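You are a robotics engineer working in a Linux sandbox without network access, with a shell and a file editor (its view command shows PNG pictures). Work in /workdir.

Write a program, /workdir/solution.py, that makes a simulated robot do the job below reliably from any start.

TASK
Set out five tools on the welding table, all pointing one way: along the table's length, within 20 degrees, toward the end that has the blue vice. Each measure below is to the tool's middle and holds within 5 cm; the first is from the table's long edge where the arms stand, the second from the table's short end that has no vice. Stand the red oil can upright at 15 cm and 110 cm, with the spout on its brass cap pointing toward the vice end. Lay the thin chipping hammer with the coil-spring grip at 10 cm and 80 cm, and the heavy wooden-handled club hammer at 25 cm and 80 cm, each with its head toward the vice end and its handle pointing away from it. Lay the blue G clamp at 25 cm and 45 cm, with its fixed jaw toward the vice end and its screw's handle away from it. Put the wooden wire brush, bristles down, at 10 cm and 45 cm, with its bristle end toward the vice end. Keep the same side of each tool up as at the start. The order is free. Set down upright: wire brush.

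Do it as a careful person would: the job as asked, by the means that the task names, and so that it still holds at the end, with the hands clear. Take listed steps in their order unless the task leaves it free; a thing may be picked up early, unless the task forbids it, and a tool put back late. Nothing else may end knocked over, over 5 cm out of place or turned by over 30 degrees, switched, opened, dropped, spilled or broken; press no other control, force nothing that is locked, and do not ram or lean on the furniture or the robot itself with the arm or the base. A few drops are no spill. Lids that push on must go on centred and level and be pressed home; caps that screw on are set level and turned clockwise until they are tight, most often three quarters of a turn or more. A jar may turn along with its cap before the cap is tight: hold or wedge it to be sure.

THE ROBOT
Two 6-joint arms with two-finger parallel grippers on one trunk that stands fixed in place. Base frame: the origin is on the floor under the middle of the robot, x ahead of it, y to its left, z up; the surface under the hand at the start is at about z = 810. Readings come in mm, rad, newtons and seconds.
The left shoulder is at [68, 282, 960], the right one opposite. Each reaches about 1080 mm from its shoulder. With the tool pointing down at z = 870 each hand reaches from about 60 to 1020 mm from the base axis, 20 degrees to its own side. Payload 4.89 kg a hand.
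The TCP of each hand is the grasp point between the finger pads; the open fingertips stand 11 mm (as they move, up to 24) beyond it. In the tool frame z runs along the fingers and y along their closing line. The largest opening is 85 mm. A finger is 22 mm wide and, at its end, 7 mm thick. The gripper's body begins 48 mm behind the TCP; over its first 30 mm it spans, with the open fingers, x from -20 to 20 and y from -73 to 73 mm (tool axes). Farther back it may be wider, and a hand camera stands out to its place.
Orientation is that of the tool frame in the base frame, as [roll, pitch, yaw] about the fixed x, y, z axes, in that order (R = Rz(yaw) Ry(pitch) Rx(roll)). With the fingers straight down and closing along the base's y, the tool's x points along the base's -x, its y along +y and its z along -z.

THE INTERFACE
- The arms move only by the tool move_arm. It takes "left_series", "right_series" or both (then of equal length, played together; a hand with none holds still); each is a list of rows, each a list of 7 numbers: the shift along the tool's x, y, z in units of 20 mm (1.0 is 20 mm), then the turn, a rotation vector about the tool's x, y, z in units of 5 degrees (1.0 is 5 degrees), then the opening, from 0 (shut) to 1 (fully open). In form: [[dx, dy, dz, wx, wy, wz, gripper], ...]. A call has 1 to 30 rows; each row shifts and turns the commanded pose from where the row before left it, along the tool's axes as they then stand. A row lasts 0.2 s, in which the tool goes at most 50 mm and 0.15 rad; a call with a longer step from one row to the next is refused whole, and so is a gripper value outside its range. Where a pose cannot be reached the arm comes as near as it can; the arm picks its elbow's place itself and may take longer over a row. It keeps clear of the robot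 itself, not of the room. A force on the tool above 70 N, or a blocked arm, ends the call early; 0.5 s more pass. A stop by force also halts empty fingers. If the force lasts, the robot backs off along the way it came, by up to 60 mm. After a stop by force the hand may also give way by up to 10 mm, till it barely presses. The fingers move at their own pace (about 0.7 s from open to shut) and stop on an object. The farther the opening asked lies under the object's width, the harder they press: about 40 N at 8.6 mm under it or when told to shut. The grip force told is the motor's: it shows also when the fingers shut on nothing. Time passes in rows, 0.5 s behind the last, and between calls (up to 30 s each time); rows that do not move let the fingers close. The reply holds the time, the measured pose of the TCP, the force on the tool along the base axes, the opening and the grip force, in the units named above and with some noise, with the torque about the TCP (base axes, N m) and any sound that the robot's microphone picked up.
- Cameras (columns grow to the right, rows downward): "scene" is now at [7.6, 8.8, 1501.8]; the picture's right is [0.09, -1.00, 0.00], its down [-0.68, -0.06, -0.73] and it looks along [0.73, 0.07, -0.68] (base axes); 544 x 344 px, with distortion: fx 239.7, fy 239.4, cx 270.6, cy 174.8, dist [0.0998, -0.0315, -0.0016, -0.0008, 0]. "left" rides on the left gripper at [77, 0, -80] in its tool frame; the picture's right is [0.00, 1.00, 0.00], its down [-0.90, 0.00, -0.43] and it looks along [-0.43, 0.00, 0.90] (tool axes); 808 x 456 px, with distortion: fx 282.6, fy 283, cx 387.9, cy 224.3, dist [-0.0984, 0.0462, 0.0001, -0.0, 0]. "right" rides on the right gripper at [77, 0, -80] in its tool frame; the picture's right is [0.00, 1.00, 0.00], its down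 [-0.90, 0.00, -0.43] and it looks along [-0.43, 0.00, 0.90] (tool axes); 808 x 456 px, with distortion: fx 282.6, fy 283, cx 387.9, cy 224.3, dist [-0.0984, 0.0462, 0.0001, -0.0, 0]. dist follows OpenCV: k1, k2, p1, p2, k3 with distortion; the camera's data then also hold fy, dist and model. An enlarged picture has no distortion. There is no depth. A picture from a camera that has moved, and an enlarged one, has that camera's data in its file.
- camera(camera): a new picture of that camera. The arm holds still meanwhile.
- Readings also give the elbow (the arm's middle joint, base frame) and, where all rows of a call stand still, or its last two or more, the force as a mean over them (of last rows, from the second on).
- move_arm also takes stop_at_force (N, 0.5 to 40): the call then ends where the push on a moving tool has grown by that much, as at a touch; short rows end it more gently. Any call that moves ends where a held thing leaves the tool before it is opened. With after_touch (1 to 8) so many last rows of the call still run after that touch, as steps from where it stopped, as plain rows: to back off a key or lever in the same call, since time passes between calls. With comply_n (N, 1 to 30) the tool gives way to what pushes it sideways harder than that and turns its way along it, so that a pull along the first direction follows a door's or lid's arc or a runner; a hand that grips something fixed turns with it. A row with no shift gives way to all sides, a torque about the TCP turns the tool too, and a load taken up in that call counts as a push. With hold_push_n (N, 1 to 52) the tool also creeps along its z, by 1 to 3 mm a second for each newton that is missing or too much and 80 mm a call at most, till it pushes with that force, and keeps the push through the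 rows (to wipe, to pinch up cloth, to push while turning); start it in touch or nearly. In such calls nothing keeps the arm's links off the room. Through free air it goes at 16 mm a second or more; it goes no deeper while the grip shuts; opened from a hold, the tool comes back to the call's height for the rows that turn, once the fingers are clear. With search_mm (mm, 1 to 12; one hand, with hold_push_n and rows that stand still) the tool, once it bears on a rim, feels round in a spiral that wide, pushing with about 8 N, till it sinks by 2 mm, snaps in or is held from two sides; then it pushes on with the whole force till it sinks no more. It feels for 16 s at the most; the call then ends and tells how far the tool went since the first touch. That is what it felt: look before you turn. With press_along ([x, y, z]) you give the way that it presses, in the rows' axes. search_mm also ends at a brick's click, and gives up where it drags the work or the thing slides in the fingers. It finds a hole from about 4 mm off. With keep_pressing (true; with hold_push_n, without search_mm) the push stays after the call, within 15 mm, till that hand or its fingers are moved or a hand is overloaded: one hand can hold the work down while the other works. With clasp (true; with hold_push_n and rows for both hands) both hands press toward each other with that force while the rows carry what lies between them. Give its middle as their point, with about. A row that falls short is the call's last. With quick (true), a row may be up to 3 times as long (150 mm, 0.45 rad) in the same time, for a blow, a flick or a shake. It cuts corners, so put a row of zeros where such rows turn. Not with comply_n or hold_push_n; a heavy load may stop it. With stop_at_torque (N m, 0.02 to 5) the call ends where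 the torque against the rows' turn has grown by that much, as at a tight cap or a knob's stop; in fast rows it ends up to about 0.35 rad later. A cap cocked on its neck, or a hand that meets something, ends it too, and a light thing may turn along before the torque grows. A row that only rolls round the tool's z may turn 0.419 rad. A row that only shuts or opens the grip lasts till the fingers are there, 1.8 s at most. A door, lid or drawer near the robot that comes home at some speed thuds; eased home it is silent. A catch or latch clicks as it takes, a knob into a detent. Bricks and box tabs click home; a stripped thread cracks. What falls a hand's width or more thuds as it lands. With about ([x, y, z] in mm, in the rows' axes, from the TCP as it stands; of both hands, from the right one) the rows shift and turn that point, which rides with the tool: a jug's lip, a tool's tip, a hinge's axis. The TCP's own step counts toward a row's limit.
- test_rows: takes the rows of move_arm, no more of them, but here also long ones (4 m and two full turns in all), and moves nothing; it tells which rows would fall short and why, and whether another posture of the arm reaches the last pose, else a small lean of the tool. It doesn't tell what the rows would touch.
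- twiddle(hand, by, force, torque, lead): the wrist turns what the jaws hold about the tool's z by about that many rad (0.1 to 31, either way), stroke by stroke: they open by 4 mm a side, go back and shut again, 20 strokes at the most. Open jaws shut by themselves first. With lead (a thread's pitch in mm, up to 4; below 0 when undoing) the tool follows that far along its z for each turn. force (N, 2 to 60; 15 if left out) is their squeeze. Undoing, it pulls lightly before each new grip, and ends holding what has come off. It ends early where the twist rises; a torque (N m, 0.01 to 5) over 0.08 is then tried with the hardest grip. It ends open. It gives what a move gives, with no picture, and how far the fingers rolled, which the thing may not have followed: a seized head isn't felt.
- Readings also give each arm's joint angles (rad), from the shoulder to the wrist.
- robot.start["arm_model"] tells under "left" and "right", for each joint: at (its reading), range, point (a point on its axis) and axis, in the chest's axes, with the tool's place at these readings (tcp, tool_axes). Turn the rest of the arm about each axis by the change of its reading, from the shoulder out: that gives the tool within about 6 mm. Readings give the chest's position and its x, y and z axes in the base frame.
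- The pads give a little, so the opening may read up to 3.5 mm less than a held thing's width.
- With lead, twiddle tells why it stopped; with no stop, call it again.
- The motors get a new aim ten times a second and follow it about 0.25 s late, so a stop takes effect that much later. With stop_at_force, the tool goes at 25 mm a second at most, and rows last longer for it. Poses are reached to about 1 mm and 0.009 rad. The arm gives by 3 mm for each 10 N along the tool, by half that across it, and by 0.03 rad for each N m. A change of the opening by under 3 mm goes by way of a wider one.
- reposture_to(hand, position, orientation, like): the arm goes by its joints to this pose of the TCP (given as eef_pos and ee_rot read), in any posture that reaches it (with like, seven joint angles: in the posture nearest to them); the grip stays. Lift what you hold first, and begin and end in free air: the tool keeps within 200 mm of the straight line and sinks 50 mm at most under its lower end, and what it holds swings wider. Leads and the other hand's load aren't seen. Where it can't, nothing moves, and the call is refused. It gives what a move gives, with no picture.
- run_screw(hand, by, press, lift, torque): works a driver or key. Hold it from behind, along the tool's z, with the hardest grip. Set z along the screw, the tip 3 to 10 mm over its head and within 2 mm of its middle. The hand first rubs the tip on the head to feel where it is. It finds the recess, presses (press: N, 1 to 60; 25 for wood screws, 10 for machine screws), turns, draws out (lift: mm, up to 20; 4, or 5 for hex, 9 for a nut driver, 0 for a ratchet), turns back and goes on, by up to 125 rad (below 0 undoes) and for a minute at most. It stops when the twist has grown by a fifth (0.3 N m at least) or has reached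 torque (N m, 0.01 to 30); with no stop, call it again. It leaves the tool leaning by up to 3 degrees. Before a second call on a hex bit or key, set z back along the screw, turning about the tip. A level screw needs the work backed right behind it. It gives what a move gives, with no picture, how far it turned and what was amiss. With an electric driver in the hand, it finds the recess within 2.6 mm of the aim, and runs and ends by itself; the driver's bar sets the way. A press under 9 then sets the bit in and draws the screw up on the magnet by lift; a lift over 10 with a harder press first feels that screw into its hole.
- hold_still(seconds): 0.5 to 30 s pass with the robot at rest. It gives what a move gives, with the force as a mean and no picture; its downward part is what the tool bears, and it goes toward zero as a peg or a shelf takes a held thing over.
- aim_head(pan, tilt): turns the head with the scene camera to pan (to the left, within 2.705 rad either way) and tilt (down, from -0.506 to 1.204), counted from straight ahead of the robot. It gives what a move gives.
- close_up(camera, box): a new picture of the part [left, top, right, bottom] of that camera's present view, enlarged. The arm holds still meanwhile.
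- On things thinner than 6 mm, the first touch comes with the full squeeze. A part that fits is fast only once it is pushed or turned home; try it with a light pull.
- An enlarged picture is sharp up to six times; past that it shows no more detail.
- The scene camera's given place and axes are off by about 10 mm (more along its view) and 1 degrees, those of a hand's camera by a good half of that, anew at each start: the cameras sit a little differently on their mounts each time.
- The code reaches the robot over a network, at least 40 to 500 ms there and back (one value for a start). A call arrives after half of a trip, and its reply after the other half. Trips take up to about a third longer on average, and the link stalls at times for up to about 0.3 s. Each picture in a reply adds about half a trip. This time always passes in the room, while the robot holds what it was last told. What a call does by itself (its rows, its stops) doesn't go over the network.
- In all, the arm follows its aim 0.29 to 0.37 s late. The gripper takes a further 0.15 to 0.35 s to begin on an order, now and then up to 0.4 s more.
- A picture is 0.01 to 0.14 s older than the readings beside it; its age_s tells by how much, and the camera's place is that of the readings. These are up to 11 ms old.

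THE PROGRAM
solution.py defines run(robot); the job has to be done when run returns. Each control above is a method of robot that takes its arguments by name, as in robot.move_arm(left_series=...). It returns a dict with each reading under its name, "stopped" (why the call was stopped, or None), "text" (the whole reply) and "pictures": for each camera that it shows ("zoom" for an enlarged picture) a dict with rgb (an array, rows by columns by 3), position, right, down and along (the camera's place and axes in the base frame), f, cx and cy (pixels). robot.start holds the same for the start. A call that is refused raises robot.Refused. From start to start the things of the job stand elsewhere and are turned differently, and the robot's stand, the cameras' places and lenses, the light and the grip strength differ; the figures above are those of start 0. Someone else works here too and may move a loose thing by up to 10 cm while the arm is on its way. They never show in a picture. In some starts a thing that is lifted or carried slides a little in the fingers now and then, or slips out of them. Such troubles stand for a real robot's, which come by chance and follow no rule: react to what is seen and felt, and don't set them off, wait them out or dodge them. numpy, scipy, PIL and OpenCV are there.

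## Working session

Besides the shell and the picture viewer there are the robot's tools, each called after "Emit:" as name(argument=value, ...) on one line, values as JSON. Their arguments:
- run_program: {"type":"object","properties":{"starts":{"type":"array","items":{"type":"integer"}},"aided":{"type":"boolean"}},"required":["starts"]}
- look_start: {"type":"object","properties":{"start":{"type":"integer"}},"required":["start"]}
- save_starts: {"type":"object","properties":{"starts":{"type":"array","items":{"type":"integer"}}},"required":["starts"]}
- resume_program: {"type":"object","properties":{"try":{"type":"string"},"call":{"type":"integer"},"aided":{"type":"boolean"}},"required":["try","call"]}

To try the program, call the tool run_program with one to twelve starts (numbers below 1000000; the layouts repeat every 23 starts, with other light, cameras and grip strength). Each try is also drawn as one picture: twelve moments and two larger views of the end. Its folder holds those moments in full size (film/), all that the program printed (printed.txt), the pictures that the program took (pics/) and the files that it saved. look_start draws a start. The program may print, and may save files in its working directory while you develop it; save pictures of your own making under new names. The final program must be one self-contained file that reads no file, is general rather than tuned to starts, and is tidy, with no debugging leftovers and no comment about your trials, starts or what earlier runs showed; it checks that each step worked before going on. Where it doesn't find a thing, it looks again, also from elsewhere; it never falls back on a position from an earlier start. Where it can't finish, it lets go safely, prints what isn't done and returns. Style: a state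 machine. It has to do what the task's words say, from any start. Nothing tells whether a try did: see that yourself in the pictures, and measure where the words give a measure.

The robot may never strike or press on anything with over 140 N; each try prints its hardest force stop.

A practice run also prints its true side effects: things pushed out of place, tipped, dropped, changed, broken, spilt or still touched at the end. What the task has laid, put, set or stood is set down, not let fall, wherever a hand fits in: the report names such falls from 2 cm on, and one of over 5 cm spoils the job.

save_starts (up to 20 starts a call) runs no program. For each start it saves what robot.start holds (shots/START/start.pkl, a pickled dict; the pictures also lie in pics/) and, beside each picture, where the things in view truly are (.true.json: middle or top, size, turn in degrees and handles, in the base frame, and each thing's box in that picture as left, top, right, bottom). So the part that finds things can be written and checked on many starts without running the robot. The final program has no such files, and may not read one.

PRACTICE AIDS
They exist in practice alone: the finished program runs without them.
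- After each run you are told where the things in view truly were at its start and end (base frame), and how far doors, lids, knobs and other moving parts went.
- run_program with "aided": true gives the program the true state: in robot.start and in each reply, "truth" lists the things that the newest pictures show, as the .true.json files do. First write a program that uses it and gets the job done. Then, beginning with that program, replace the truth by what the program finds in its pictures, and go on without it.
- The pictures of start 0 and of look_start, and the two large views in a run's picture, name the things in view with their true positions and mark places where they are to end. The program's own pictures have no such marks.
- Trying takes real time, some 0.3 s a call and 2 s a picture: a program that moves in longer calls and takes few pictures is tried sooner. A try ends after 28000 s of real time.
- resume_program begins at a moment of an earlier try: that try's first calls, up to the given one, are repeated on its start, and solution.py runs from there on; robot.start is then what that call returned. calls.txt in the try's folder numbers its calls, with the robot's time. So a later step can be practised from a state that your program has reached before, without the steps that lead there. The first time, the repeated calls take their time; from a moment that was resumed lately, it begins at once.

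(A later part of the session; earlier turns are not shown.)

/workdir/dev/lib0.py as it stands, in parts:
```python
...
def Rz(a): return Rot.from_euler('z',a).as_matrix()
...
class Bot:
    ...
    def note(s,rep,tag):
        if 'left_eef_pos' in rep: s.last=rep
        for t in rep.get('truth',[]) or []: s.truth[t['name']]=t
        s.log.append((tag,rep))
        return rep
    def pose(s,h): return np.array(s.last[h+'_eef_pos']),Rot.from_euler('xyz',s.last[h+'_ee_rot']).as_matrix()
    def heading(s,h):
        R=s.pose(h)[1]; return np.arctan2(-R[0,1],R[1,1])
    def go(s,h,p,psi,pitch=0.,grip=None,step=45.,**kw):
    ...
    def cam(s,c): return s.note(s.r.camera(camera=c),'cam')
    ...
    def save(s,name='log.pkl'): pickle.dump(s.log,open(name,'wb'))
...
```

View /workdir/dev/m0.png

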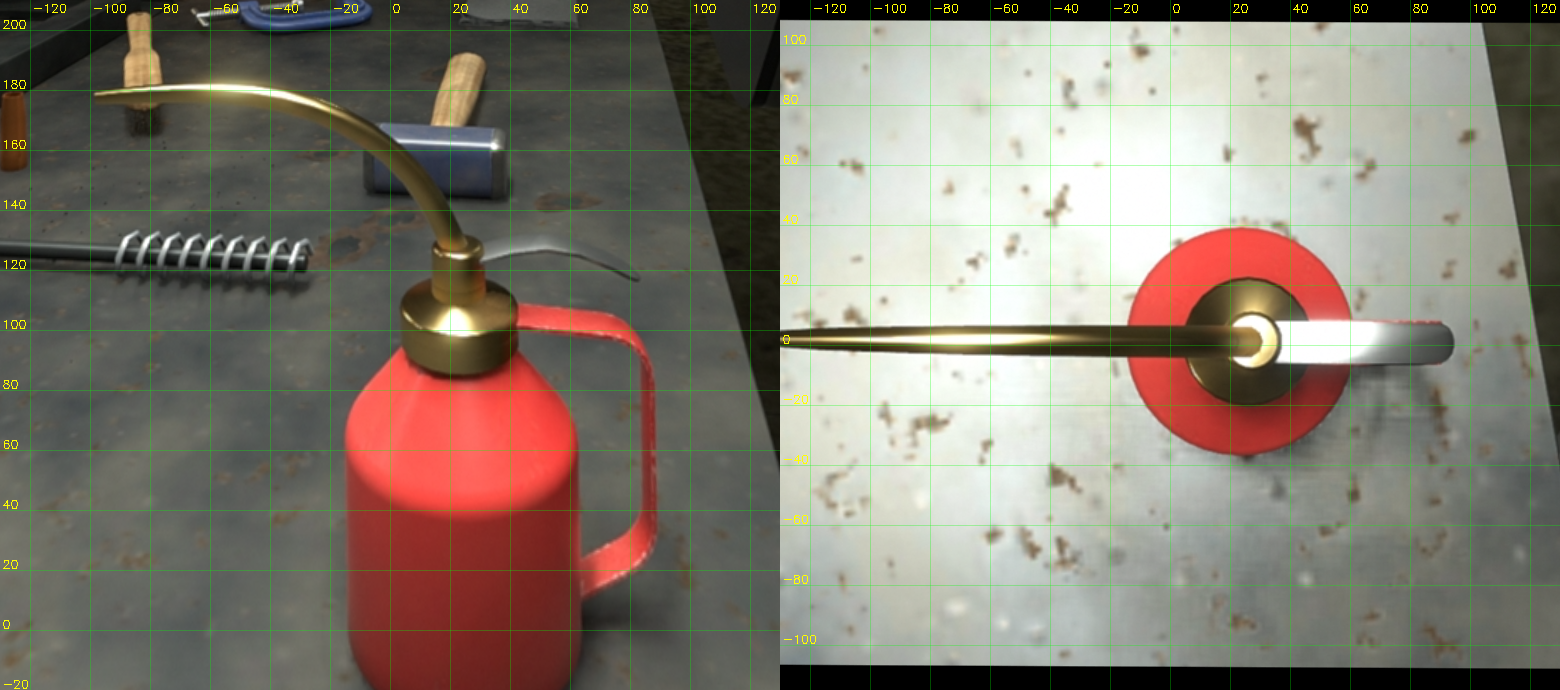

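View /workdir/dev/m1.png

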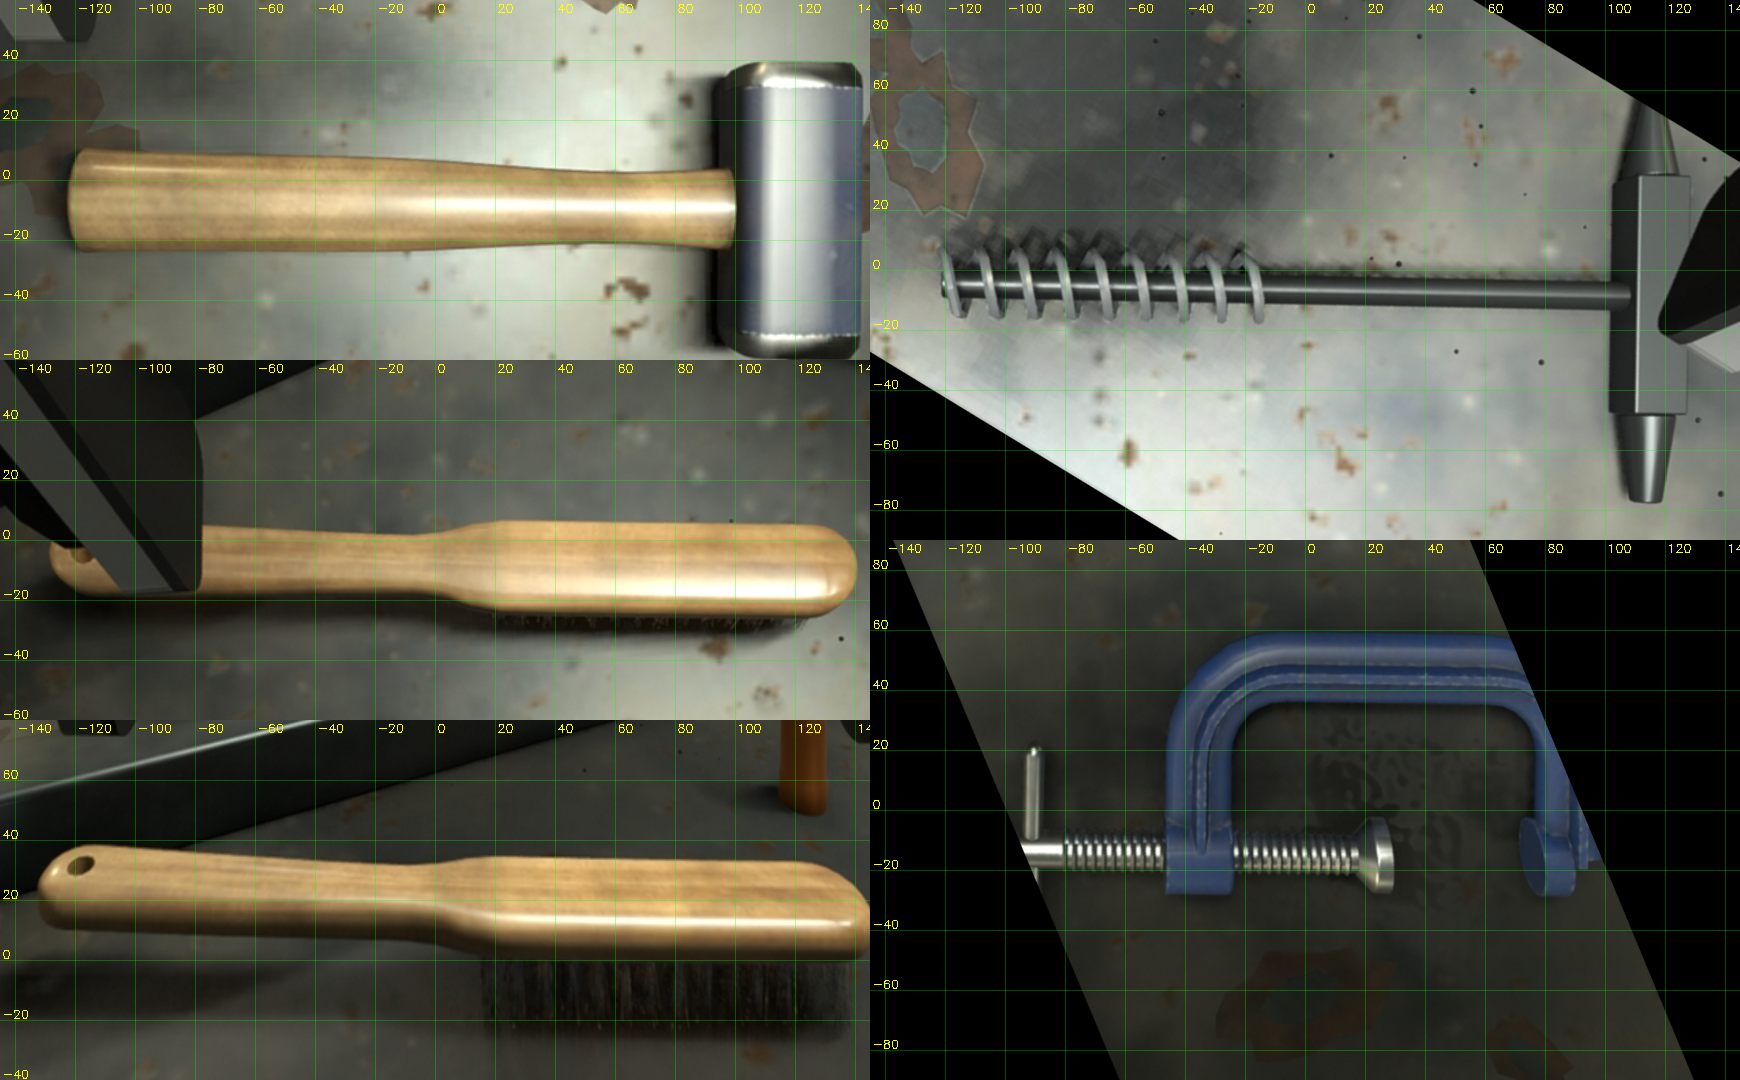

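```bash
cd /workdir; cat dev/lib0.py > solution.py; cat >> solution.py <<'E'
def run(robot):
    b=Bot(robot)
    T=b.truth
    def still(h,g,n=1):
        b.grip[h]=g
        return b.note(robot.move_arm(**{h+'_series':[[0,0,0,0,0,0,g]]*n}),'grip')
    def show(h,r,tag): print('   ',tag,r[h+'_eef_pos'],r[h+'_ee_rot'],'F',r[h+'_ft_force'],'M',r[h+'_wrist_torque'],'open',r[h+'_opening'],r[h+'_grasp_force'],r['stopped'],r['time'])
    r=robot.test_rows(left_series=[[-10,0,0,0,0,0,1],[-10,0,0,0,0,0,1],[-10,0,0,0,0,0,1]]); print(r)
    r=robot.test_rows(left_series=[[-1,0,0,0,0,0,1]]); print(r)
    b.go('right',[450,-500,1150],0)
    for g in (1,.7,.45,.25,0):
        b.go('left',[500,380,845],0,grip=g)
        still('left',g,3)
        r=b.go('left',[500,380,812],0,step=2,stop_at_force=4); show('left',r,f'touch {g}')
        if g==1: print(r['text'])
    b.go('left',[500,380,950],0,grip=1)
    def trial(h,name,off,z,dpsi,width,pitch=0.):
        t=T[name]; a=np.radians(t['yaw']); c=np.array([*t['centre'][:2],810.])
        p=c+Rz(a)@np.array([*off,z]); psi=(a+dpsi+np.pi)%(2*np.pi)-np.pi
        if abs(psi)>np.pi/2+.5: psi=(psi+2*np.pi)%(2*np.pi)-np.pi; pitch=-pitch
        up=np.array([0,0,1.])
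        cur=b.pose(h)[0]; b.go(h,[cur[0],cur[1],max(cur[2],p[2]+110)],b.heading(h))
        b.go(h,p+110*up,psi,pitch,grip=1); b.cam(h)
        b.go(h,p+45*up,psi,pitch,grip=width/85)
        r=b.go(h,p,psi,pitch,step=5,stop_at_force=8); show(h,r,name+' down')
        r0=b.note(robot.hold_still(seconds=1),'hold'); show(h,r0,'before')
        r=still(h,0); show(h,r,'shut'); b.cam(h)
        r=b.go(h,p+30*up,psi,pitch,step=8); show(h,r,'lifted')
        r=b.note(robot.hold_still(seconds=3),'hold'); show(h,r,'held'); b.cam(h); print('    ',T[name])
        F=np.array(r[h+'_ft_force'])-r0[h+'_ft_force']; M=np.array(r[h+'_wrist_torque'])-r0[h+'_wrist_torque']
        print('    weight',F[2],'com in tool frame',Rz(-a)[:2,:2]@(np.array([-M[1],M[0]])/F[2]*1000)+off)
        b.go(h,p+40*up+[-60,0,0],psi+.3,pitch); b.go(h,p+30*up,psi,pitch)
        r=b.note(robot.hold_still(seconds=3),'hold'); show(h,r,'held'); b.cam(h); print('    ',T[name])
        r=b.go(h,p-8*up,psi,pitch,step=3,stop_at_force=max(1.5,-F[2]*.8)); show(h,r,'set')
        r=still(h,width/85); show(h,r,'open')
        b.go(h,p+110*up,psi,pitch); b.cam(h); print('    ',T[name])
    trial('left','club hammer',(76,0),26,0,55)
    trial('left','club hammer',(110,29),26,np.pi/2,75)
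    trial('left','g clamp',(8,38),27,0,50)
    trial('left','wire brush',(32,0),42,0,60)
    b.go('left',[560,450,1100],0)
    b.go('right',[560,-150,1150],0)
    trial('right','chipping hammer',(55,0),27,0,45)
    b.go('right',[700,-100,1100],0)
    trial('right','oil can',(30,0),118,0,75,np.radians(18))
    b.save()
E
```

```text
(no output)
```

Emit:
run_program(starts=[0], aided=true)

```text
start 0: the program ran to its end; ended at 218 s after 136 calls; force stops 0; side effects: none; picture: runs/003_start0/film.png
truly, at the start (base frame, mm): oil can middle [577.0, -285.0, 903.0], turned 169.0 degrees; welding table top [830.0, -200.0, 810.0], turned -90.0 degrees; chipping hammer middle [785.0, -68.0, 822.0], turned 0.0 degrees; club hammer middle [610.0, 185.0, 830.0], turned -91.0 degrees; g clamp middle [835.0, 491.0, 823.0], turned 145.0 degrees; wire brush middle [900.0, 250.0, 830.0], turned -115.0 degrees; cotton rag middle [580.0, 580.0, 813.0]; stem beam clamp lever middle [860.0, -213.0, 918.0], turned to 0.0 degrees (shut 0.0, open 60.0); stem beam clamp arm middle [860.0, -275.0, 869.0], turned to 0.0 degrees (shut -2.0, open 82.0)
truly, at the end (base frame, mm): oil can middle [573.0, -283.0, 903.0], turned 172.0 degrees; welding table top [830.0, -200.0, 810.0], turned -90.0 degrees; chipping hammer middle [783.0, -66.0, 822.0], turned 0.0 degrees; club hammer middle [573.0, 184.0, 830.0], turned -86.0 degrees; g clamp middle [835.0, 492.0, 823.0], turned 145.0 degrees; wire brush middle [901.0, 251.0, 830.0], turned -115.0 degrees; cotton rag middle [580.0, 580.0, 813.0]; stem beam clamp lever middle [860.0, -213.0, 918.0], turned to 0.0 degrees (shut 0.0, open 60.0); spattered gas nozzle middle [752.0, -462.0, 827.0], turned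 -120.0 degrees; stem beam clamp arm middle [860.0, -275.0, 869.0], turned to 0.0 degrees (shut -2.0, open 82.0); clamped stem beam middle [899.0, -290.0, 830.0], turned 0.0 degrees; square offcut middle [550.0, -650.0, 830.0], turned -90.0 degrees
truly, parts that move: stem beam clamp lever turns from 0 (shut) to 60 (open) degrees: 0 at the start, 0 to 0 on the way, 0 at the end; stem beam clamp arm turns from -2 (shut) to 82 (open) degrees: 0 at the start, 0 to 0 on the way, 0 at the end; square end beam clamp arm turns from -2 (shut) to 82 (open) degrees: 0 at the start, 0 to 0 on the way, 0 at the end; long lipped beam clamp arm turns from -2 (shut) to 82 (open) degrees: 0 at the start, 0 to 0 on the way, 0 at the end; square end beam clamp lever turns from 0 (shut) to 60 (open) degrees: 0 at the start, 0 to 0 on the way, 0 at the end; long lipped beam clamp lever turns from 0 (shut) to 60 (open) degrees: 0 at the start, 0 to 0 on the way, 0 at the end; head beam clamp arm turns from -2 (shut) to 82 (open) degrees: 0 at the start, 0 to 0 on the way, 0 at the end; head beam clamp lever turns from 0 (shut) to 60 (open) degrees: 0 at the start, 0 to 0 on the way, 0 at the end
. 1038.] -11 -> [549.4, -279.5, 1035.1] -10.6 t 191.4 []
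right go [ 548. -279.  973.] -11 -> [544.6, -280.9, 975.2] -11.1 t 193.3 []
right go [ 548. -279.  928.] -11 -> [550.1, -279.7, 928.5] -11.1 t 196.1 []
    oil can down [550.1, -279.7, 928.5] [3.14, 0.314, 2.948] F [-0.1, 0.1, 0.5] M [-0.01, 0.02, -0.02] open 75.2 0.0 None 196.1
    before [550.0, -279.7, 928.5] [3.14, 0.314, 2.948] F [-0.4, 0.6, 0.1] M [0.05, -0.01, -0.02] open 75.2 0.1 None 197.7
    shut [550.0, -280.0, 928.6] [3.14, 0.314, 2.948] F [0.2, -0.4, 0.2] M [0.05, -0.02, -0.02] open 40.4 39.8 None 199.4
right go [ 548. -279.  958.] -11 -> [547.9, -278.2, 957.3] -11.1 t 201.1 []
    lifted [547.9, -278.2, 957.3] [3.14, 0.314, 2.948] F [0.1, -0.8, -2.8] M [0.01, -0.02, 0.02] open 40.4 40.1 None 201.1
    held [547.9, -278.2, 957.1] [-3.142, 0.314, 2.948] F [1.4, 0.4, -3.4] M [-0.01, 0.03, 0.0] open 40.4 39.9 None 204.7
     {'name': 'oil can', 'centre': [575.0, -283.0, 931.0], 'size': [186.0, 78.0, 186.0], 'yaw': 170.0, 'tilt': 0, 'foot_top_z': [838.0, 1024.0], 'handles': [[485.0, -267.0, 898.0]]}
    weight -3.5 com in tool frame [ 22.05241497 -19.00856881]
right go [ 488. -279.  968.] 6 -> [488.4, -279.6, 967.8] 6.3 t 206.3 []
right go [ 548. -279.  958.] -11 -> [547.4, -279.4, 958.8] -11.1 t 207.6 []
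    held [547.1, -279.3, 958.6] [3.14, 0.313, 2.95] F [0.1, 0.5, -4.6] M [-0.02, 0.01, 0.0] open 39.7 39.9 None 211.2
     {'name': 'oil can', 'centre': [573.0, -283.0, 933.0], 'size': [186.0, 78.0, 186.0], 'yaw': 172.0, 'tilt': 1, 'foot_top_z': [839.0, 1027.0], 'handles': [[483.0, -271.0, 899.0]]}
stopped stopped in row 12 (right hand): the force on the tool changed by as much as was asked; the commanded pose now lies on the row's line, as far along as the tool got
right go [ 548. -279.  920.] -11 -> [547.1, -278.2, 929.3] -10.9 t 214.4 []
    set [547.1, -278.2, 929.3] [-3.135, 0.314, 2.953] F [0.7, -0.1, -3.2] M [0.0, -0.02, -0.01] open 39.7 40.4 stopped in row 12 (right hand): the force on the tool changed by as much as was asked; the commanded pose now lies on the row's line, as far along as the tool got 214.4
    open [547.0, -278.2, 929.3] [-3.135, 0.316, 2.953] F [0.4, -0.1, 0.2] M [-0.01, -0.02, -0.03] open 74.7 0.1 None 216.0
right go [ 548. -279. 1038.] -11 -> [547.7, -280.5, 1037.0] -11.0 t 217.3 []
     {'name': 'oil can', 'centre': [573.0, -283.0, 903.0], 'size': [186.0, 78.0, 186.0], 'yaw': 172.0, 'tilt': 0, 'foot_top_z': [810.0, 996.0], 'handles': [[483.0, -270.0, 870.0]]}
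```

```bash
cd /workdir; ls runs; grep -v " go \[" runs/003_start0/printed.txt | cut -c1-420
```

```text
002_start0
003_start0
{'stopped': None, 'text': 'left hand would fall short: row 2, 3 (row 2: joint 3 at its end (1 is at the shoulder); short by 82.0 mm and 0.0 rad; no clear posture reaches the last pose from here)', 'left hand would fall short': 'row 2, 3 (row 2: joint 3 at its end (1 is at the shoulder); short by 82.0 mm and 0.0 rad; no clear posture reaches the last pose from here)', 'truth': [{'name': 'oil can', 'centre': [577.0, -2
{'stopped': None, 'text': 'every row is in reach', 'every row is in reach': '', 'truth': [{'name': 'oil can', 'centre': [577.0, -285.0, 903.0], 'size': [186.0, 78.0, 186.0], 'yaw': 169.0, 'tilt': 0, 'foot_top_z': [810.0, 996.0], 'handles': [[487.0, -269.0, 870.0]]}, {'name': 'welding table', 'top': [830.0, -200.0, 810.0], 'size': [1760.0, 740.0], 'yaw': -90.0}, {'name': 'chipping hammer', 'centre': [785.0, -68.0, 822
stopped stopped in row 14 (left hand): the force on the tool changed by as much as was asked; the commanded pose now lies on the row's line, as far along as the tool got
    touch 1 [500.3, 380.7, 820.9] [3.141, 0.0, 3.141] F [0.2, -0.6, 1.1] M [0.01, 0.01, 0.0] open 85.1 0.1 stopped in row 14 (left hand): the force on the tool changed by as much as was asked; the commanded pose now lies on the row's line, as far along as the tool got 9.5
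time: 9.5
left_eef_pos: [500.3, 380.7, 820.9]
left_ee_rot: [3.141, 0.0, 3.141]
left_ft_force: [0.2, -0.6, 1.1]
left_wrist_torque: [0.01, 0.01, 0.0]
left_opening: 85.1
left_grasp_force: 0.1
left_joint angles: [-0.218, 0.202, 0.0, 2.295, 2.498, 1.571, -0.218]
left_elbow: [146.4, 432.9, 1373.9]
right_eef_pos: [453.2, -500.8, 1149.6]
right_ee_rot: [3.14, 0.0, -3.142]
right_ft_force: [-0.8, 0.0, -0.2]
right_wrist_torque: [0.05, -0.03, -0.02]
right_opening: 85.2
right_grasp_force: 0.0
right_joint angles: [-0.545, -0.269, 0.0, 1.784, 1.515, 1.569, -0.543]
right_elbow: [-34.4, -355.9, 1368.2]
left joints allow a turn about the tool's z of: [2.793, -3.142]
chest position: [0.0, 0.0, 960.0]
chest axes: [[1.0, 0.0, 0.0], [0.0, 1.0, 0.0], [0.0, 0.0, 1.0]]
head pan, tilt: [0.094, 0.749]
stopped in row 14 (left hand): the force on the tool changed by as much as was asked; the commanded pose now lies on the row's line, as far along as the tool got
stopped stopped in row 10 (left hand): the force on the tool changed by as much as was asked; the commanded pose now lies on the row's line, as far along as the tool got
    touch 0.7 [499.5, 380.7, 829.1] [3.141, 0.0, 3.141] F [0.2, -0.3, 1.4] M [-0.01, 0.0, 0.0] open 59.4 0.2 stopped in row 10 (left hand): the force on the tool changed by as much as was asked; the commanded pose now lies on the row's line, as far along as the tool got 15.0
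stopped stopped in row 9 (left hand): the force on the tool changed by as much as was asked; the commanded pose now lies on the row's line, as far along as the tool got
    touch 0.45 [500.3, 379.4, 832.7] [3.141, 0.0, 3.141] F [0.3, -0.6, -0.4] M [0.01, 0.03, 0.0] open 38.7 0.1 stopped in row 9 (left hand): the force on the tool changed by as much as was asked; the commanded pose now lies on the row's line, as far along as the tool got 20.2
stopped stopped in row 7 (left hand): the force on the tool changed by as much as was asked; the commanded pose now lies on the row's line, as far along as the tool got
    touch 0.25 [499.7, 380.0, 833.8] [3.141, 0.0, 3.141] F [0.1, -0.2, -0.4] M [-0.01, -0.03, -0.01] open 21.5 0.1 stopped in row 7 (left hand): the force on the tool changed by as much as was asked; the commanded pose now lies on the row's line, as far along as the tool got 25.2
stopped stopped in row 9 (left hand): the force on the tool changed by as much as was asked; the commanded pose now lies on the row's line, as far along as the tool got
    touch 0 [499.7, 379.6, 833.9] [3.141, 0.0, 3.141] F [-0.5, 0.1, 0.9] M [0.0, -0.03, 0.0] open 0.1 29.0 stopped in row 9 (left hand): the force on the tool changed by as much as was asked; the commanded pose now lies on the row's line, as far along as the tool got 30.4
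    club hammer down [609.0, 108.2, 834.9] [-3.142, -0.005, 1.559] F [0.3, 0.4, 0.1] M [0.01, 0.01, -0.03] open 55.1 0.1 None 40.5
    before [609.1, 108.2, 835.0] [-3.142, -0.005, 1.559] F [-0.5, -0.6, 1.2] M [0.0, 0.01, 0.05] open 55.1 0.0 None 42.1
    shut [608.8, 108.2, 835.0] [-3.14, -0.005, 1.559] F [-1.9, 0.6, 1.4] M [0.07, 0.42, 0.07] open 26.3 40.0 None 43.6
    lifted [608.4, 109.1, 865.8] [3.141, -0.002, 1.55] F [-0.8, -0.5, -11.3] M [0.19, 0.02, -0.01] open 26.3 39.7 None 45.3
    held [608.5, 109.2, 865.4] [3.141, -0.002, 1.55] F [0.4, -0.5, -9.9] M [0.16, 0.02, 0.02] open 26.3 39.8 None 48.9
     {'name': 'club hammer', 'centre': [611.0, 186.0, 860.0], 'size': [260.0, 95.0, 40.0], 'yaw': -92.0, 'tilt': 0, 'foot_top_z': [839.0, 881.0], 'handles': [[612.0, 244.0, 855.0]]}
    weight -11.1 com in tool frame [90.39649614  1.15232991]
stopped stopped in row 1 (left hand): the held thing left the tool; the commanded pose is now the measured one
    held [548.6, 107.7, 875.5] [3.14, 0.003, 1.857] F [0.1, 0.5, -0.5] M [0.0, -0.03, 0.01] open 0.0 31.4 None 54.8
     {'name': 'club hammer', 'centre': [579.0, 187.0, 830.0], 'size': [260.0, 95.0, 40.0], 'yaw': -88.0, 'tilt': 0, 'foot_top_z': [810.0, 850.0], 'handles': [[576.0, 246.0, 826.0]]}
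stopped stopped in row 11 (left hand): the force on the tool changed by as much as was asked; the commanded pose now lies on the row's line, as far along as the tool got
    set [568.1, 108.7, 861.3] [-3.136, 0.002, 1.742] F [-1.1, 0.6, -0.3] M [-0.01, -0.06, 0.0] open 0.0 32.2 stopped in row 11 (left hand): the force on the tool changed by as much as was asked; the commanded pose now lies on the row's line, as far along as the tool got 57.9
    open [567.7, 108.7, 860.9] [3.14, 0.0, 1.735] F [0.4, 1.5, -0.4] M [0.0, -0.03, -0.01] open 55.4 0.1 None 59.6
     {'name': 'club hammer', 'centre': [577.0, 185.0, 830.0], 'size': [260.0, 95.0, 40.0], 'yaw': -86.0, 'tilt': 0, 'foot_top_z': [810.0, 850.0], 'handles': [[574.0, 244.0, 826.0]]}
    club hammer down [615.1, 76.9, 835.3] [3.138, 0.0, -3.075] F [-0.4, -0.6, 0.1] M [0.0, 0.0, -0.03] open 75.3 0.0 None 69.6
    before [615.2, 77.1, 835.4] [3.138, 0.0, -3.075] F [-0.2, -0.4, -0.4] M [-0.01, 0.0, 0.0] open 75.3 0.1 None 71.2
    shut [615.2, 77.2, 835.5] [-3.14, 0.0, -3.077] F [0.2, 0.2, 1.7] M [-0.2, 0.33, -0.17] open 40.2 40.1 None 72.9
    lifted [613.6, 76.9, 866.0] [3.14, 0.002, -3.066] F [-0.3, 0.6, -10.4] M [-0.15, -0.33, 0.0] open 40.2 40.3 None 74.6
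    held [613.6, 76.9, 865.7] [3.14, 0.002, -3.066] F [-0.5, -0.8, -11.6] M [-0.16, -0.34, 0.0] open 40.2 39.5 None 78.2
     {'name': 'club hammer', 'centre': [575.0, 184.0, 862.0], 'size': [260.0, 95.0, 40.0], 'yaw': -86.0, 'tilt': 1, 'foot_top_z': [840.0, 885.0], 'handles': [[571.0, 243.0, 859.0]]}
    weight -11.2 com in tool frame [94.52215995 -0.3489559 ]
    held [615.3, 78.9, 864.5] [-3.136, 0.007, -3.074] F [-0.3, 0.0, -9.8] M [-0.11, -0.31, 0.02] open 40.2 40.3 None 84.8
     {'name': 'club hammer', 'centre': [577.0, 187.0, 860.0], 'size': [260.0, 95.0, 40.0], 'yaw': -86.0, 'tilt': 1, 'foot_top_z': [838.0, 882.0], 'handles': [[573.0, 245.0, 856.0]]}
stopped stopped in row 13 (left hand): the force on the tool changed by as much as was asked; the commanded pose now lies on the row's line, as far along as the tool got
    set [612.2, 76.6, 835.7] [3.138, -0.007, -3.065] F [-0.3, 0.3, -7.8] M [-0.11, -0.28, 0.0] open 40.2 39.8 stopped in row 13 (left hand): the force on the tool changed by as much as was asked; the commanded pose now lies on the row's line, as far along as the tool got 88.4
    open [612.1, 76.5, 835.8] [3.138, -0.007, -3.067] F [-0.3, 0.1, -0.6] M [0.03, -0.02, -0.02] open 75.9 0.0 None 90.0
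     {'name': 'club hammer', 'centre': [573.0, 184.0, 830.0], 'size': [260.0, 95.0, 40.0], 'yaw': -86.0, 'tilt': 0, 'foot_top_z': [810.0, 850.0], 'handles': [[569.0, 243.0, 826.0]]}
    g clamp down [806.7, 464.5, 838.4] [3.142, 0.004, 2.531] F [-0.2, -0.7, -0.7] M [0.0, 0.01, -0.01] open 50.4 0.0 None 99.6
    before [806.7, 464.5, 838.6] [3.142, 0.005, 2.531] F [0.1, 0.2, 0.1] M [-0.02, 0.03, -0.01] open 50.4 0.0 None 101.2
    shut [806.6, 464.8, 838.6] [3.142, 0.005, 2.531] F [-0.4, -0.8, 1.4] M [0.06, 0.36, -0.04] open 21.7 40.4 None 103.4
    lifted [806.8, 463.9, 865.7] [-3.138, -0.004, 2.531] F [0.2, 0.6, -4.3] M [-0.13, 0.08, -0.01] open 21.7 39.7 None 105.2
    held [806.8, 464.0, 866.3] [-3.138, -0.004, 2.531] F [0.1, -0.4, -4.9] M [-0.1, 0.11, 0.0] open 21.7 39.9 None 108.8
     {'name': 'g clamp', 'centre': [836.0, 491.0, 851.0], 'size': [194.0, 99.0, 27.0], 'yaw': 145.0, 'tilt': 1, 'foot_top_z': [837.0, 865.0], 'handles': [[793.0, 473.0, 847.0]]}
    weight -5.0 com in tool frame [ 4.07079027 15.71634431]
    held [806.5, 463.6, 868.7] [3.136, -0.002, 2.532] F [0.9, 0.1, -4.8] M [-0.14, 0.12, 0.0] open 21.7 40.3 None 115.5
     {'name': 'g clamp', 'centre': [835.0, 490.0, 854.0], 'size': [194.0, 99.0, 27.0], 'yaw': 145.0, 'tilt': 1, 'foot_top_z': [839.0, 868.0], 'handles': [[793.0, 473.0, 850.0]]}
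stopped stopped in row 14 (left hand): the force on the tool changed by as much as was asked; the commanded pose now lies on the row's line, as far along as the tool got
    set [806.8, 464.8, 838.4] [3.136, 0.002, 2.532] F [0.1, -0.8, -1.9] M [-0.04, 0.24, -0.04] open 21.7 40.1 stopped in row 14 (left hand): the force on the tool changed by as much as was asked; the commanded pose now lies on the row's line, as far along as the tool got 119.0
    open [806.2, 464.7, 838.7] [3.138, 0.002, 2.532] F [-0.3, -0.3, 0.7] M [-0.02, 0.01, 0.0] open 50.0 0.1 None 120.5
     {'name': 'g clamp', 'centre': [835.0, 492.0, 823.0], 'size': [194.0, 99.0, 27.0], 'yaw': 145.0, 'tilt': 0, 'foot_top_z': [810.0, 837.0], 'handles': [[793.0, 474.0, 820.0]]}
    wire brush down [885.4, 220.4, 850.7] [3.14, -0.002, 1.14] F [0.6, -0.6, -0.6] M [-0.04, 0.01, -0.01] open 59.9 0.1 None 130.5
    before [885.4, 220.4, 850.8] [3.14, -0.002, 1.14] F [-0.9, -0.9, 0.8] M [-0.04, 0.02, 0.01] open 59.9 0.1 None 132.1
    shut [885.5, 220.4, 850.9] [3.14, -0.002, 1.14] F [0.3, -0.3, 0.4] M [0.03, 0.01, -0.01] open 29.7 39.8 None 133.7
    lifted [887.1, 220.9, 883.0] [-3.142, 0.007, 1.133] F [-0.3, 0.1, -0.8] M [-0.02, -0.01, 0.0] open 29.7 39.6 None 135.4
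    held [887.1, 220.8, 882.9] [-3.142, 0.007, 1.133] F [0.0, 0.0, -0.9] M [0.0, 0.03, 0.01] open 29.7 39.8 None 139.0
     {'name': 'wire brush', 'centre': [901.0, 250.0, 862.0], 'size': [266.0, 30.0, 40.0], 'yaw': -115.0, 'tilt': 1, 'foot_top_z': [840.0, 883.0], 'handles': [[933.0, 319.0, 874.0]]}
    weight -1.7000000000000002 com in tool frame [50.83889933 15.27518138]
    held [886.8, 221.4, 882.3] [-3.139, 0.0, 1.136] F [0.0, 0.6, -1.1] M [-0.02, 0.02, -0.02] open 29.7 40.3 None 145.4
     {'name': 'wire brush', 'centre': [901.0, 251.0, 861.0], 'size': [266.0, 30.0, 40.0], 'yaw': -115.0, 'tilt': 0, 'foot_top_z': [841.0, 881.0], 'handles': [[933.0, 320.0, 874.0]]}
stopped stopped in row 12 (left hand): the force on the tool changed by as much as was asked; the commanded pose now lies on the row's line, as far along as the tool got
    set [888.0, 221.4, 851.0] [-3.139, -0.002, 1.136] F [-0.3, -0.5, 0.4] M [0.0, -0.02, -0.02] open 29.7 39.5 stopped in row 12 (left hand): the force on the tool changed by as much as was asked; the commanded pose now lies on the row's line, as far along as the tool got 148.7
    open [887.4, 221.3, 851.2] [-3.14, -0.002, 1.127] F [0.2, 1.3, 0.8] M [0.01, 0.02, -0.03] open 60.0 0.1 None 150.2
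     {'name': 'wire brush', 'centre': [901.0, 251.0, 830.0], 'size': [266.0, 30.0, 40.0], 'yaw': -115.0, 'tilt': 0, 'foot_top_z': [810.0, 850.0], 'handles': [[933.0, 320.0, 843.0]]}
    chipping hammer down [840.3, -68.4, 838.9] [3.14, 0.0, -3.142] F [-0.1, -0.3, 0.7] M [0.05, 0.0, 0.01] open 45.3 0.0 None 165.5
    before [840.4, -68.5, 838.8] [3.14, 0.0, -3.142] F [0.2, 0.1, 0.8] M [0.0, 0.02, 0.01] open 45.3 0.0 None 167.1
    shut [840.4, -68.6, 838.9] [3.142, 0.0, -3.142] F [-0.4, -1.3, 1.3] M [0.01, 0.09, 0.04] open 9.9 40.1 None 168.7
    lifted [839.9, -67.3, 867.7] [3.141, 0.003, 3.141] F [-0.2, -0.8, -3.5] M [-0.01, -0.23, -0.03] open 9.9 40.2 None 170.4
    held [839.9, -67.3, 867.6] [3.141, 0.003, 3.141] F [0.4, 0.1, -3.6] M [0.04, -0.22, 0.0] open 9.9 39.8 None 174.0
     {'name': 'chipping hammer', 'centre': [784.0, -65.0, 851.0], 'size': [249.0, 145.0, 25.0], 'yaw': 0.0, 'tilt': 1, 'foot_top_z': [835.0, 866.0]}
    weight -4.4 com in tool frame [ 0.45454545 -9.09090909]
    held [841.5, -68.1, 866.3] [-3.136, -0.004, -3.14] F [-0.3, 0.4, -3.9] M [-0.01, -0.19, 0.04] open 9.9 39.6 None 180.6
     {'name': 'chipping hammer', 'centre': [786.0, -66.0, 850.0], 'size': [249.0, 145.0, 25.0], 'yaw': 0.0, 'tilt': 1, 'foot_top_z': [834.0, 866.0]}
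stopped stopped in row 12 (right hand): the force on the tool changed by as much as was asked; the commanded pose now lies on the row's line, as far along as the tool got
    set [839.1, -68.4, 838.8] [3.14, -0.003, -3.14] F [0.2, 0.6, -2.7] M [0.02, -0.12, 0.0] open 9.9 39.6 stopped in row 12 (right hand): the force on the tool changed by as much as was asked; the commanded pose now lies on the row's line, as far along as the tool got 183.8
    open [839.1, -68.3, 838.8] [3.14, -0.003, -3.14] F [-0.4, 0.6, 0.0] M [0.0, 0.0, -0.01] open 45.0 0.0 None 185.3
     {'name': 'chipping hammer', 'centre': [783.0, -66.0, 822.0], 'size': [249.0, 145.0, 25.0], 'yaw': 0.0, 'tilt': 1, 'foot_top_z': [807.0, 838.0]}
    oil can down [550.1, -279.7, 928.5] [3.14, 0.314, 2.948] F [-0.1, 0.1, 0.5] M [-0.01, 0.02, -0.02] open 75.2 0.0 None 196.1
    before [550.0, -279.7, 928.5] [3.14, 0.314, 2.948] F [-0.4, 0.6, 0.1] M [0.05, -0.01, -0.02] open 75.2 0.1 None 197.7
    shut [550.0, -280.0, 928.6] [3.14, 0.314, 2.948] F [0.2, -0.4, 0.2] M [0.05, -0.02, -0.02] open 40.4 39.8 None 199.4
    lifted [547.9, -278.2, 957.3] [3.14, 0.314, 2.948] F [0.1, -0.8, -2.8] M [0.01, -0.02, 0.02] open 40.4 40.1 None 201.1
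    held [547.9, -278.2, 957.1] [-3.142, 0.314, 2.948] F [1.4, 0.4, -3.4] M [-0.01, 0.03, 0.0] open 40.4 39.9 None 204.7
     {'name': 'oil can', 'centre': [575.0, -283.0, 931.0], 'size': [186.0, 78.0, 186.0], 'yaw': 170.0, 'tilt': 0, 'foot_top_z': [838.0, 1024.0], 'handles': [[485.0, -267.0, 898.0]]}
    weight -3.5 com in tool frame [ 22.05241497 -19.00856881]
    held [547.1, -279.3, 958.6] [3.14, 0.313, 2.95] F [0.1, 0.5, -4.6] M [-0.02, 0.01, 0.0] open 39.7 39.9 None 211.2
     {'name': 'oil can', 'centre': [573.0, -283.0, 933.0], 'size': [186.0, 78.0, 186.0], 'yaw': 172.0, 'tilt': 1, 'foot_top_z': [839.0, 1027.0], 'handles': [[483.0, -271.0, 899.0]]}
stopped stopped in row 12 (right hand): the force on the tool changed by as much as was asked; the commanded pose now lies on the row's line, as far along as the tool got
    set [547.1, -278.2, 929.3] [-3.135, 0.314, 2.953] F [0.7, -0.1, -3.2] M [0.0, -0.02, -0.01] open 39.7 40.4 stopped in row 12 (right hand): the force on the tool changed by as much as was asked; the commanded pose now lies on the row's line, as far along as the tool got 214.4
    open [547.0, -278.2, 929.3] [-3.135, 0.316, 2.953] F [0.4, -0.1, 0.2] M [-0.01, -0.02, -0.03] open 74.7 0.1 None 216.0
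     {'name': 'oil can', 'centre': [573.0, -283.0, 903.0], 'size': [186.0, 78.0, 186.0], 'yaw': 172.0, 'tilt': 0, 'foot_top_z': [810.0, 996.0], 'handles': [[483.0, -270.0, 870.0]]}
```

```bash
cd /workdir; grep -n -B4 -A6 "left the tool" runs/003_start0/printed.txt | cut -c1-250; python3 - <<'E'
import pickle
log=pickle.load(open('runs/003_start0/log.pkl','rb'))
for i,(t,r) in enumerate(log):
    if r.get('stopped') and 'left the tool' in r['stopped']:
        for j in (i-1,i):
            print('-----',log[j][0]); print(log[j][1]['text']); print([ (t['name'],t.get('centre')) for t in log[j][1].get('truth',[])])
E
ls runs/003_start0/pics | grep png | tr '\n' ' '
```

```text
56-    held [608.5, 109.2, 865.4] [3.141, -0.002, 1.55] F [0.4, -0.5, -9.9] M [0.16, 0.02, 0.02] open 26.3 39.8 None 48.9
57-     {'name': 'club hammer', 'centre': [611.0, 186.0, 860.0], 'size': [260.0, 95.0, 40.0], 'yaw': -92.0, 'tilt': 0, 'foot_top_z': [839.0, 881.0], 'handles': [[612.0, 244.0, 855.0]]}
58-    weight -11.1 com in tool frame [90.39649614  1.15232991]
59-left go [549. 109. 876.] -74 -> [549.2, 107.7, 875.8] -73.7 t 50.4 []
60:stopped stopped in row 1 (left hand): the held thing left the tool; the commanded pose is now the measured one
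61-left go [609. 109. 866.] -91 -> [548.0, 107.5, 876.6] -73.7 t 51.2 []
62-    held [548.6, 107.7, 875.5] [3.14, 0.003, 1.857] F [0.1, 0.5, -0.5] M [0.0, -0.03, 0.01] open 0.0 31.4 None 54.8
63-     {'name': 'club hammer', 'centre': [579.0, 187.0, 830.0], 'size': [260.0, 95.0, 40.0], 'yaw': -88.0, 'tilt': 0, 'foot_top_z': [810.0, 850.0], 'handles': [[576.0, 246.0, 826.0]]}
64-stopped stopped in row 11 (left hand): the force on the tool changed by as much as was asked; the commanded pose now lies on the row's line, as far along as the tool got
65-left go [609. 109. 828.] -91 -> [568.1, 108.7, 861.3] -80.2 t 57.9 []
66-    set [568.1, 108.7, 861.3] [-3.136, 0.002, 1.742] F [-1.1, 0.6, -0.3] M [-0.01, -0.06, 0.0] open 0.0 32.2 stopped in row 11 (left hand): the force on the tool changed by as much as was asked; the commanded pose now lies on the row's line, as fa
----- go
time: 50.4
left_eef_pos: [549.2, 107.7, 875.8]
left_ee_rot: [3.138, 0.003, 1.856]
left_ft_force: [-0.4, -0.6, -0.6]
left_wrist_torque: [0.04, 0.03, -0.02]
left_opening: 0.0
left_grasp_force: 32.0
left_joint angles: [0.335, 0.368, 0.0, 1.859, 2.232, 1.569, -0.953]
left_elbow: [202.3, 362.3, 1357.3]
right_eef_pos: [453.5, -500.7, 1149.6]
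right_ee_rot: [3.14, 0.0, -3.142]
right_ft_force: [-0.3, -0.6, 0.1]
right_wrist_torque: [0.0, 0.02, -0.05]
right_opening: 85.2
right_grasp_force: 0.1
right_joint angles: [-0.543, -0.269, 0.0, 1.784, 1.515, 1.569, -0.543]
right_elbow: [-34.4, -355.9, 1368.2]
left joints allow a turn about the tool's z of: [2.094, -4.014]
chest position: [0.0, -0.1, 960.0]
chest axes: [[1.0, 0.0, -0.0001], [0.0, 1.0, 0.0001], [0.0001, -0.0001, 1.0]]
head pan, tilt: [0.094, 0.749]
[('oil can', [577.0, -285.0, 903.0]), ('welding table', None), ('chipping hammer', [785.0, -68.0, 822.0]), ('club hammer', [579.0, 187.0, 830.0]), ('g clamp', [835.0, 491.0, 823.0]), ('wire brush', [900.0, 250.0, 830.0]), ('square offcut', [550.0, -650.0, 830.0]), ('spare gas nozzle', [920.0, 70.0, 836.0]), ('square offcut', [550.0, -750.0, 830.0]), ('spattered gas nozzle', [752.0, -462.0, 827.0]), ('stem beam clamp lever', [860.0, -213.0, 918.0])]
----- go
time: 51.2
left_eef_pos: [548.0, 107.5, 876.6]
left_ee_rot: [3.138, 0.005, 1.856]
left_ft_force: [-0.9, -0.6, 0.9]
left_wrist_torque: [0.03, -0.02, 0.01]
left_opening: 0.0
left_grasp_force: 32.2
left_joint angles: [0.335, 0.367, 0.0, 1.861, 2.232, 1.569, -0.951]
left_elbow: [202.3, 362.3, 1357.3]
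right_eef_pos: [452.2, -500.8, 1150.0]
right_ee_rot: [3.14, 0.002, -3.142]
right_ft_force: [-0.5, -1.2, 1.2]
right_wrist_torque: [-0.01, -0.07, 0.0]
right_opening: 85.2
right_grasp_force: 0.0
right_joint angles: [-0.543, -0.271, 0.0, 1.784, 1.515, 1.569, -0.543]
right_elbow: [-34.4, -355.9, 1368.2]
left joints allow a turn about the tool's z of: [2.094, -4.014]
chest position: [-0.5, -0.1, 960.0]
chest axes: [[1.0, -0.0001, 0.0006], [0.0001, 1.0, 0.0001], [-0.0006, -0.0001, 1.0]]
head pan, tilt: [0.094, 0.749]
stopped in row 1 (left hand): the held thing left the tool; the commanded pose is now the measured one
[('oil can', [577.0, -285.0, 903.0]), ('welding table', None), ('chipping hammer', [785.0, -68.0, 822.0]), ('club hammer', [579.0, 187.0, 830.0]), ('g clamp', [835.0, 491.0, 823.0]), ('wire brush', [900.0, 250.0, 830.0]), ('square offcut', [550.0, -650.0, 830.0]), ('spare gas nozzle', [920.0, 70.0, 836.0]), ('square offcut', [550.0, -750.0, 830.0]), ('spattered gas nozzle', [752.0, -462.0, 827.0]), ('stem beam clamp lever', [860.0, -213.0, 918.0])]
000_left.png 000_right.png 000_scene.png 028_left.png 034_left.png 038_left.png 043_left.png 048_left.png 051_left.png 058_left.png 062_left.png 067_left.png 072_left.png 076_left.png 082_left.png 086_left.png 091_left.png 096_left.png 099_left.png 105_left.png 109_left.png 113_left.png 118_left.png 124_right.png 130_right.png 133_right.png 138_right.png 143_right.png 147_right.png 153_right.png 156_right.png 161_right.png 165_right.png 
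```

```bash
cd /workdir; cat > dev/mos.py <<'E'
import cv2,numpy as np,sys
out,cols,scale=sys.argv[1],int(sys.argv[2]),float(sys.argv[3])
ims=[]
for f in sys.argv[4:]:
    im=cv2.imread(f); 
    if not ims: W,H=int(im.shape[1]*scale),int(im.shape[0]*scale)
    im=cv2.resize(im,(W,H),interpolation=cv2.INTER_AREA); cv2.putText(im,'/'.join(f.split('/')[-3::2]),(4,14),0,.45,(0,255,255)); ims.append(im)
while len(ims)%cols: ims.append(np.zeros_like(ims[0]))
cv2.imwrite(out,np.vstack([np.hstack(ims[i:i+cols]) for i in range(0,len(ims),cols)]))
E
P=runs/003_start0/pics; python3 dev/mos.py dev/m0.png 3 0.75 $P/{028,038,062,072,086,096,109}_left.png $P/{124,133,147,156,165}_right.png
```

```text
(no output)
```

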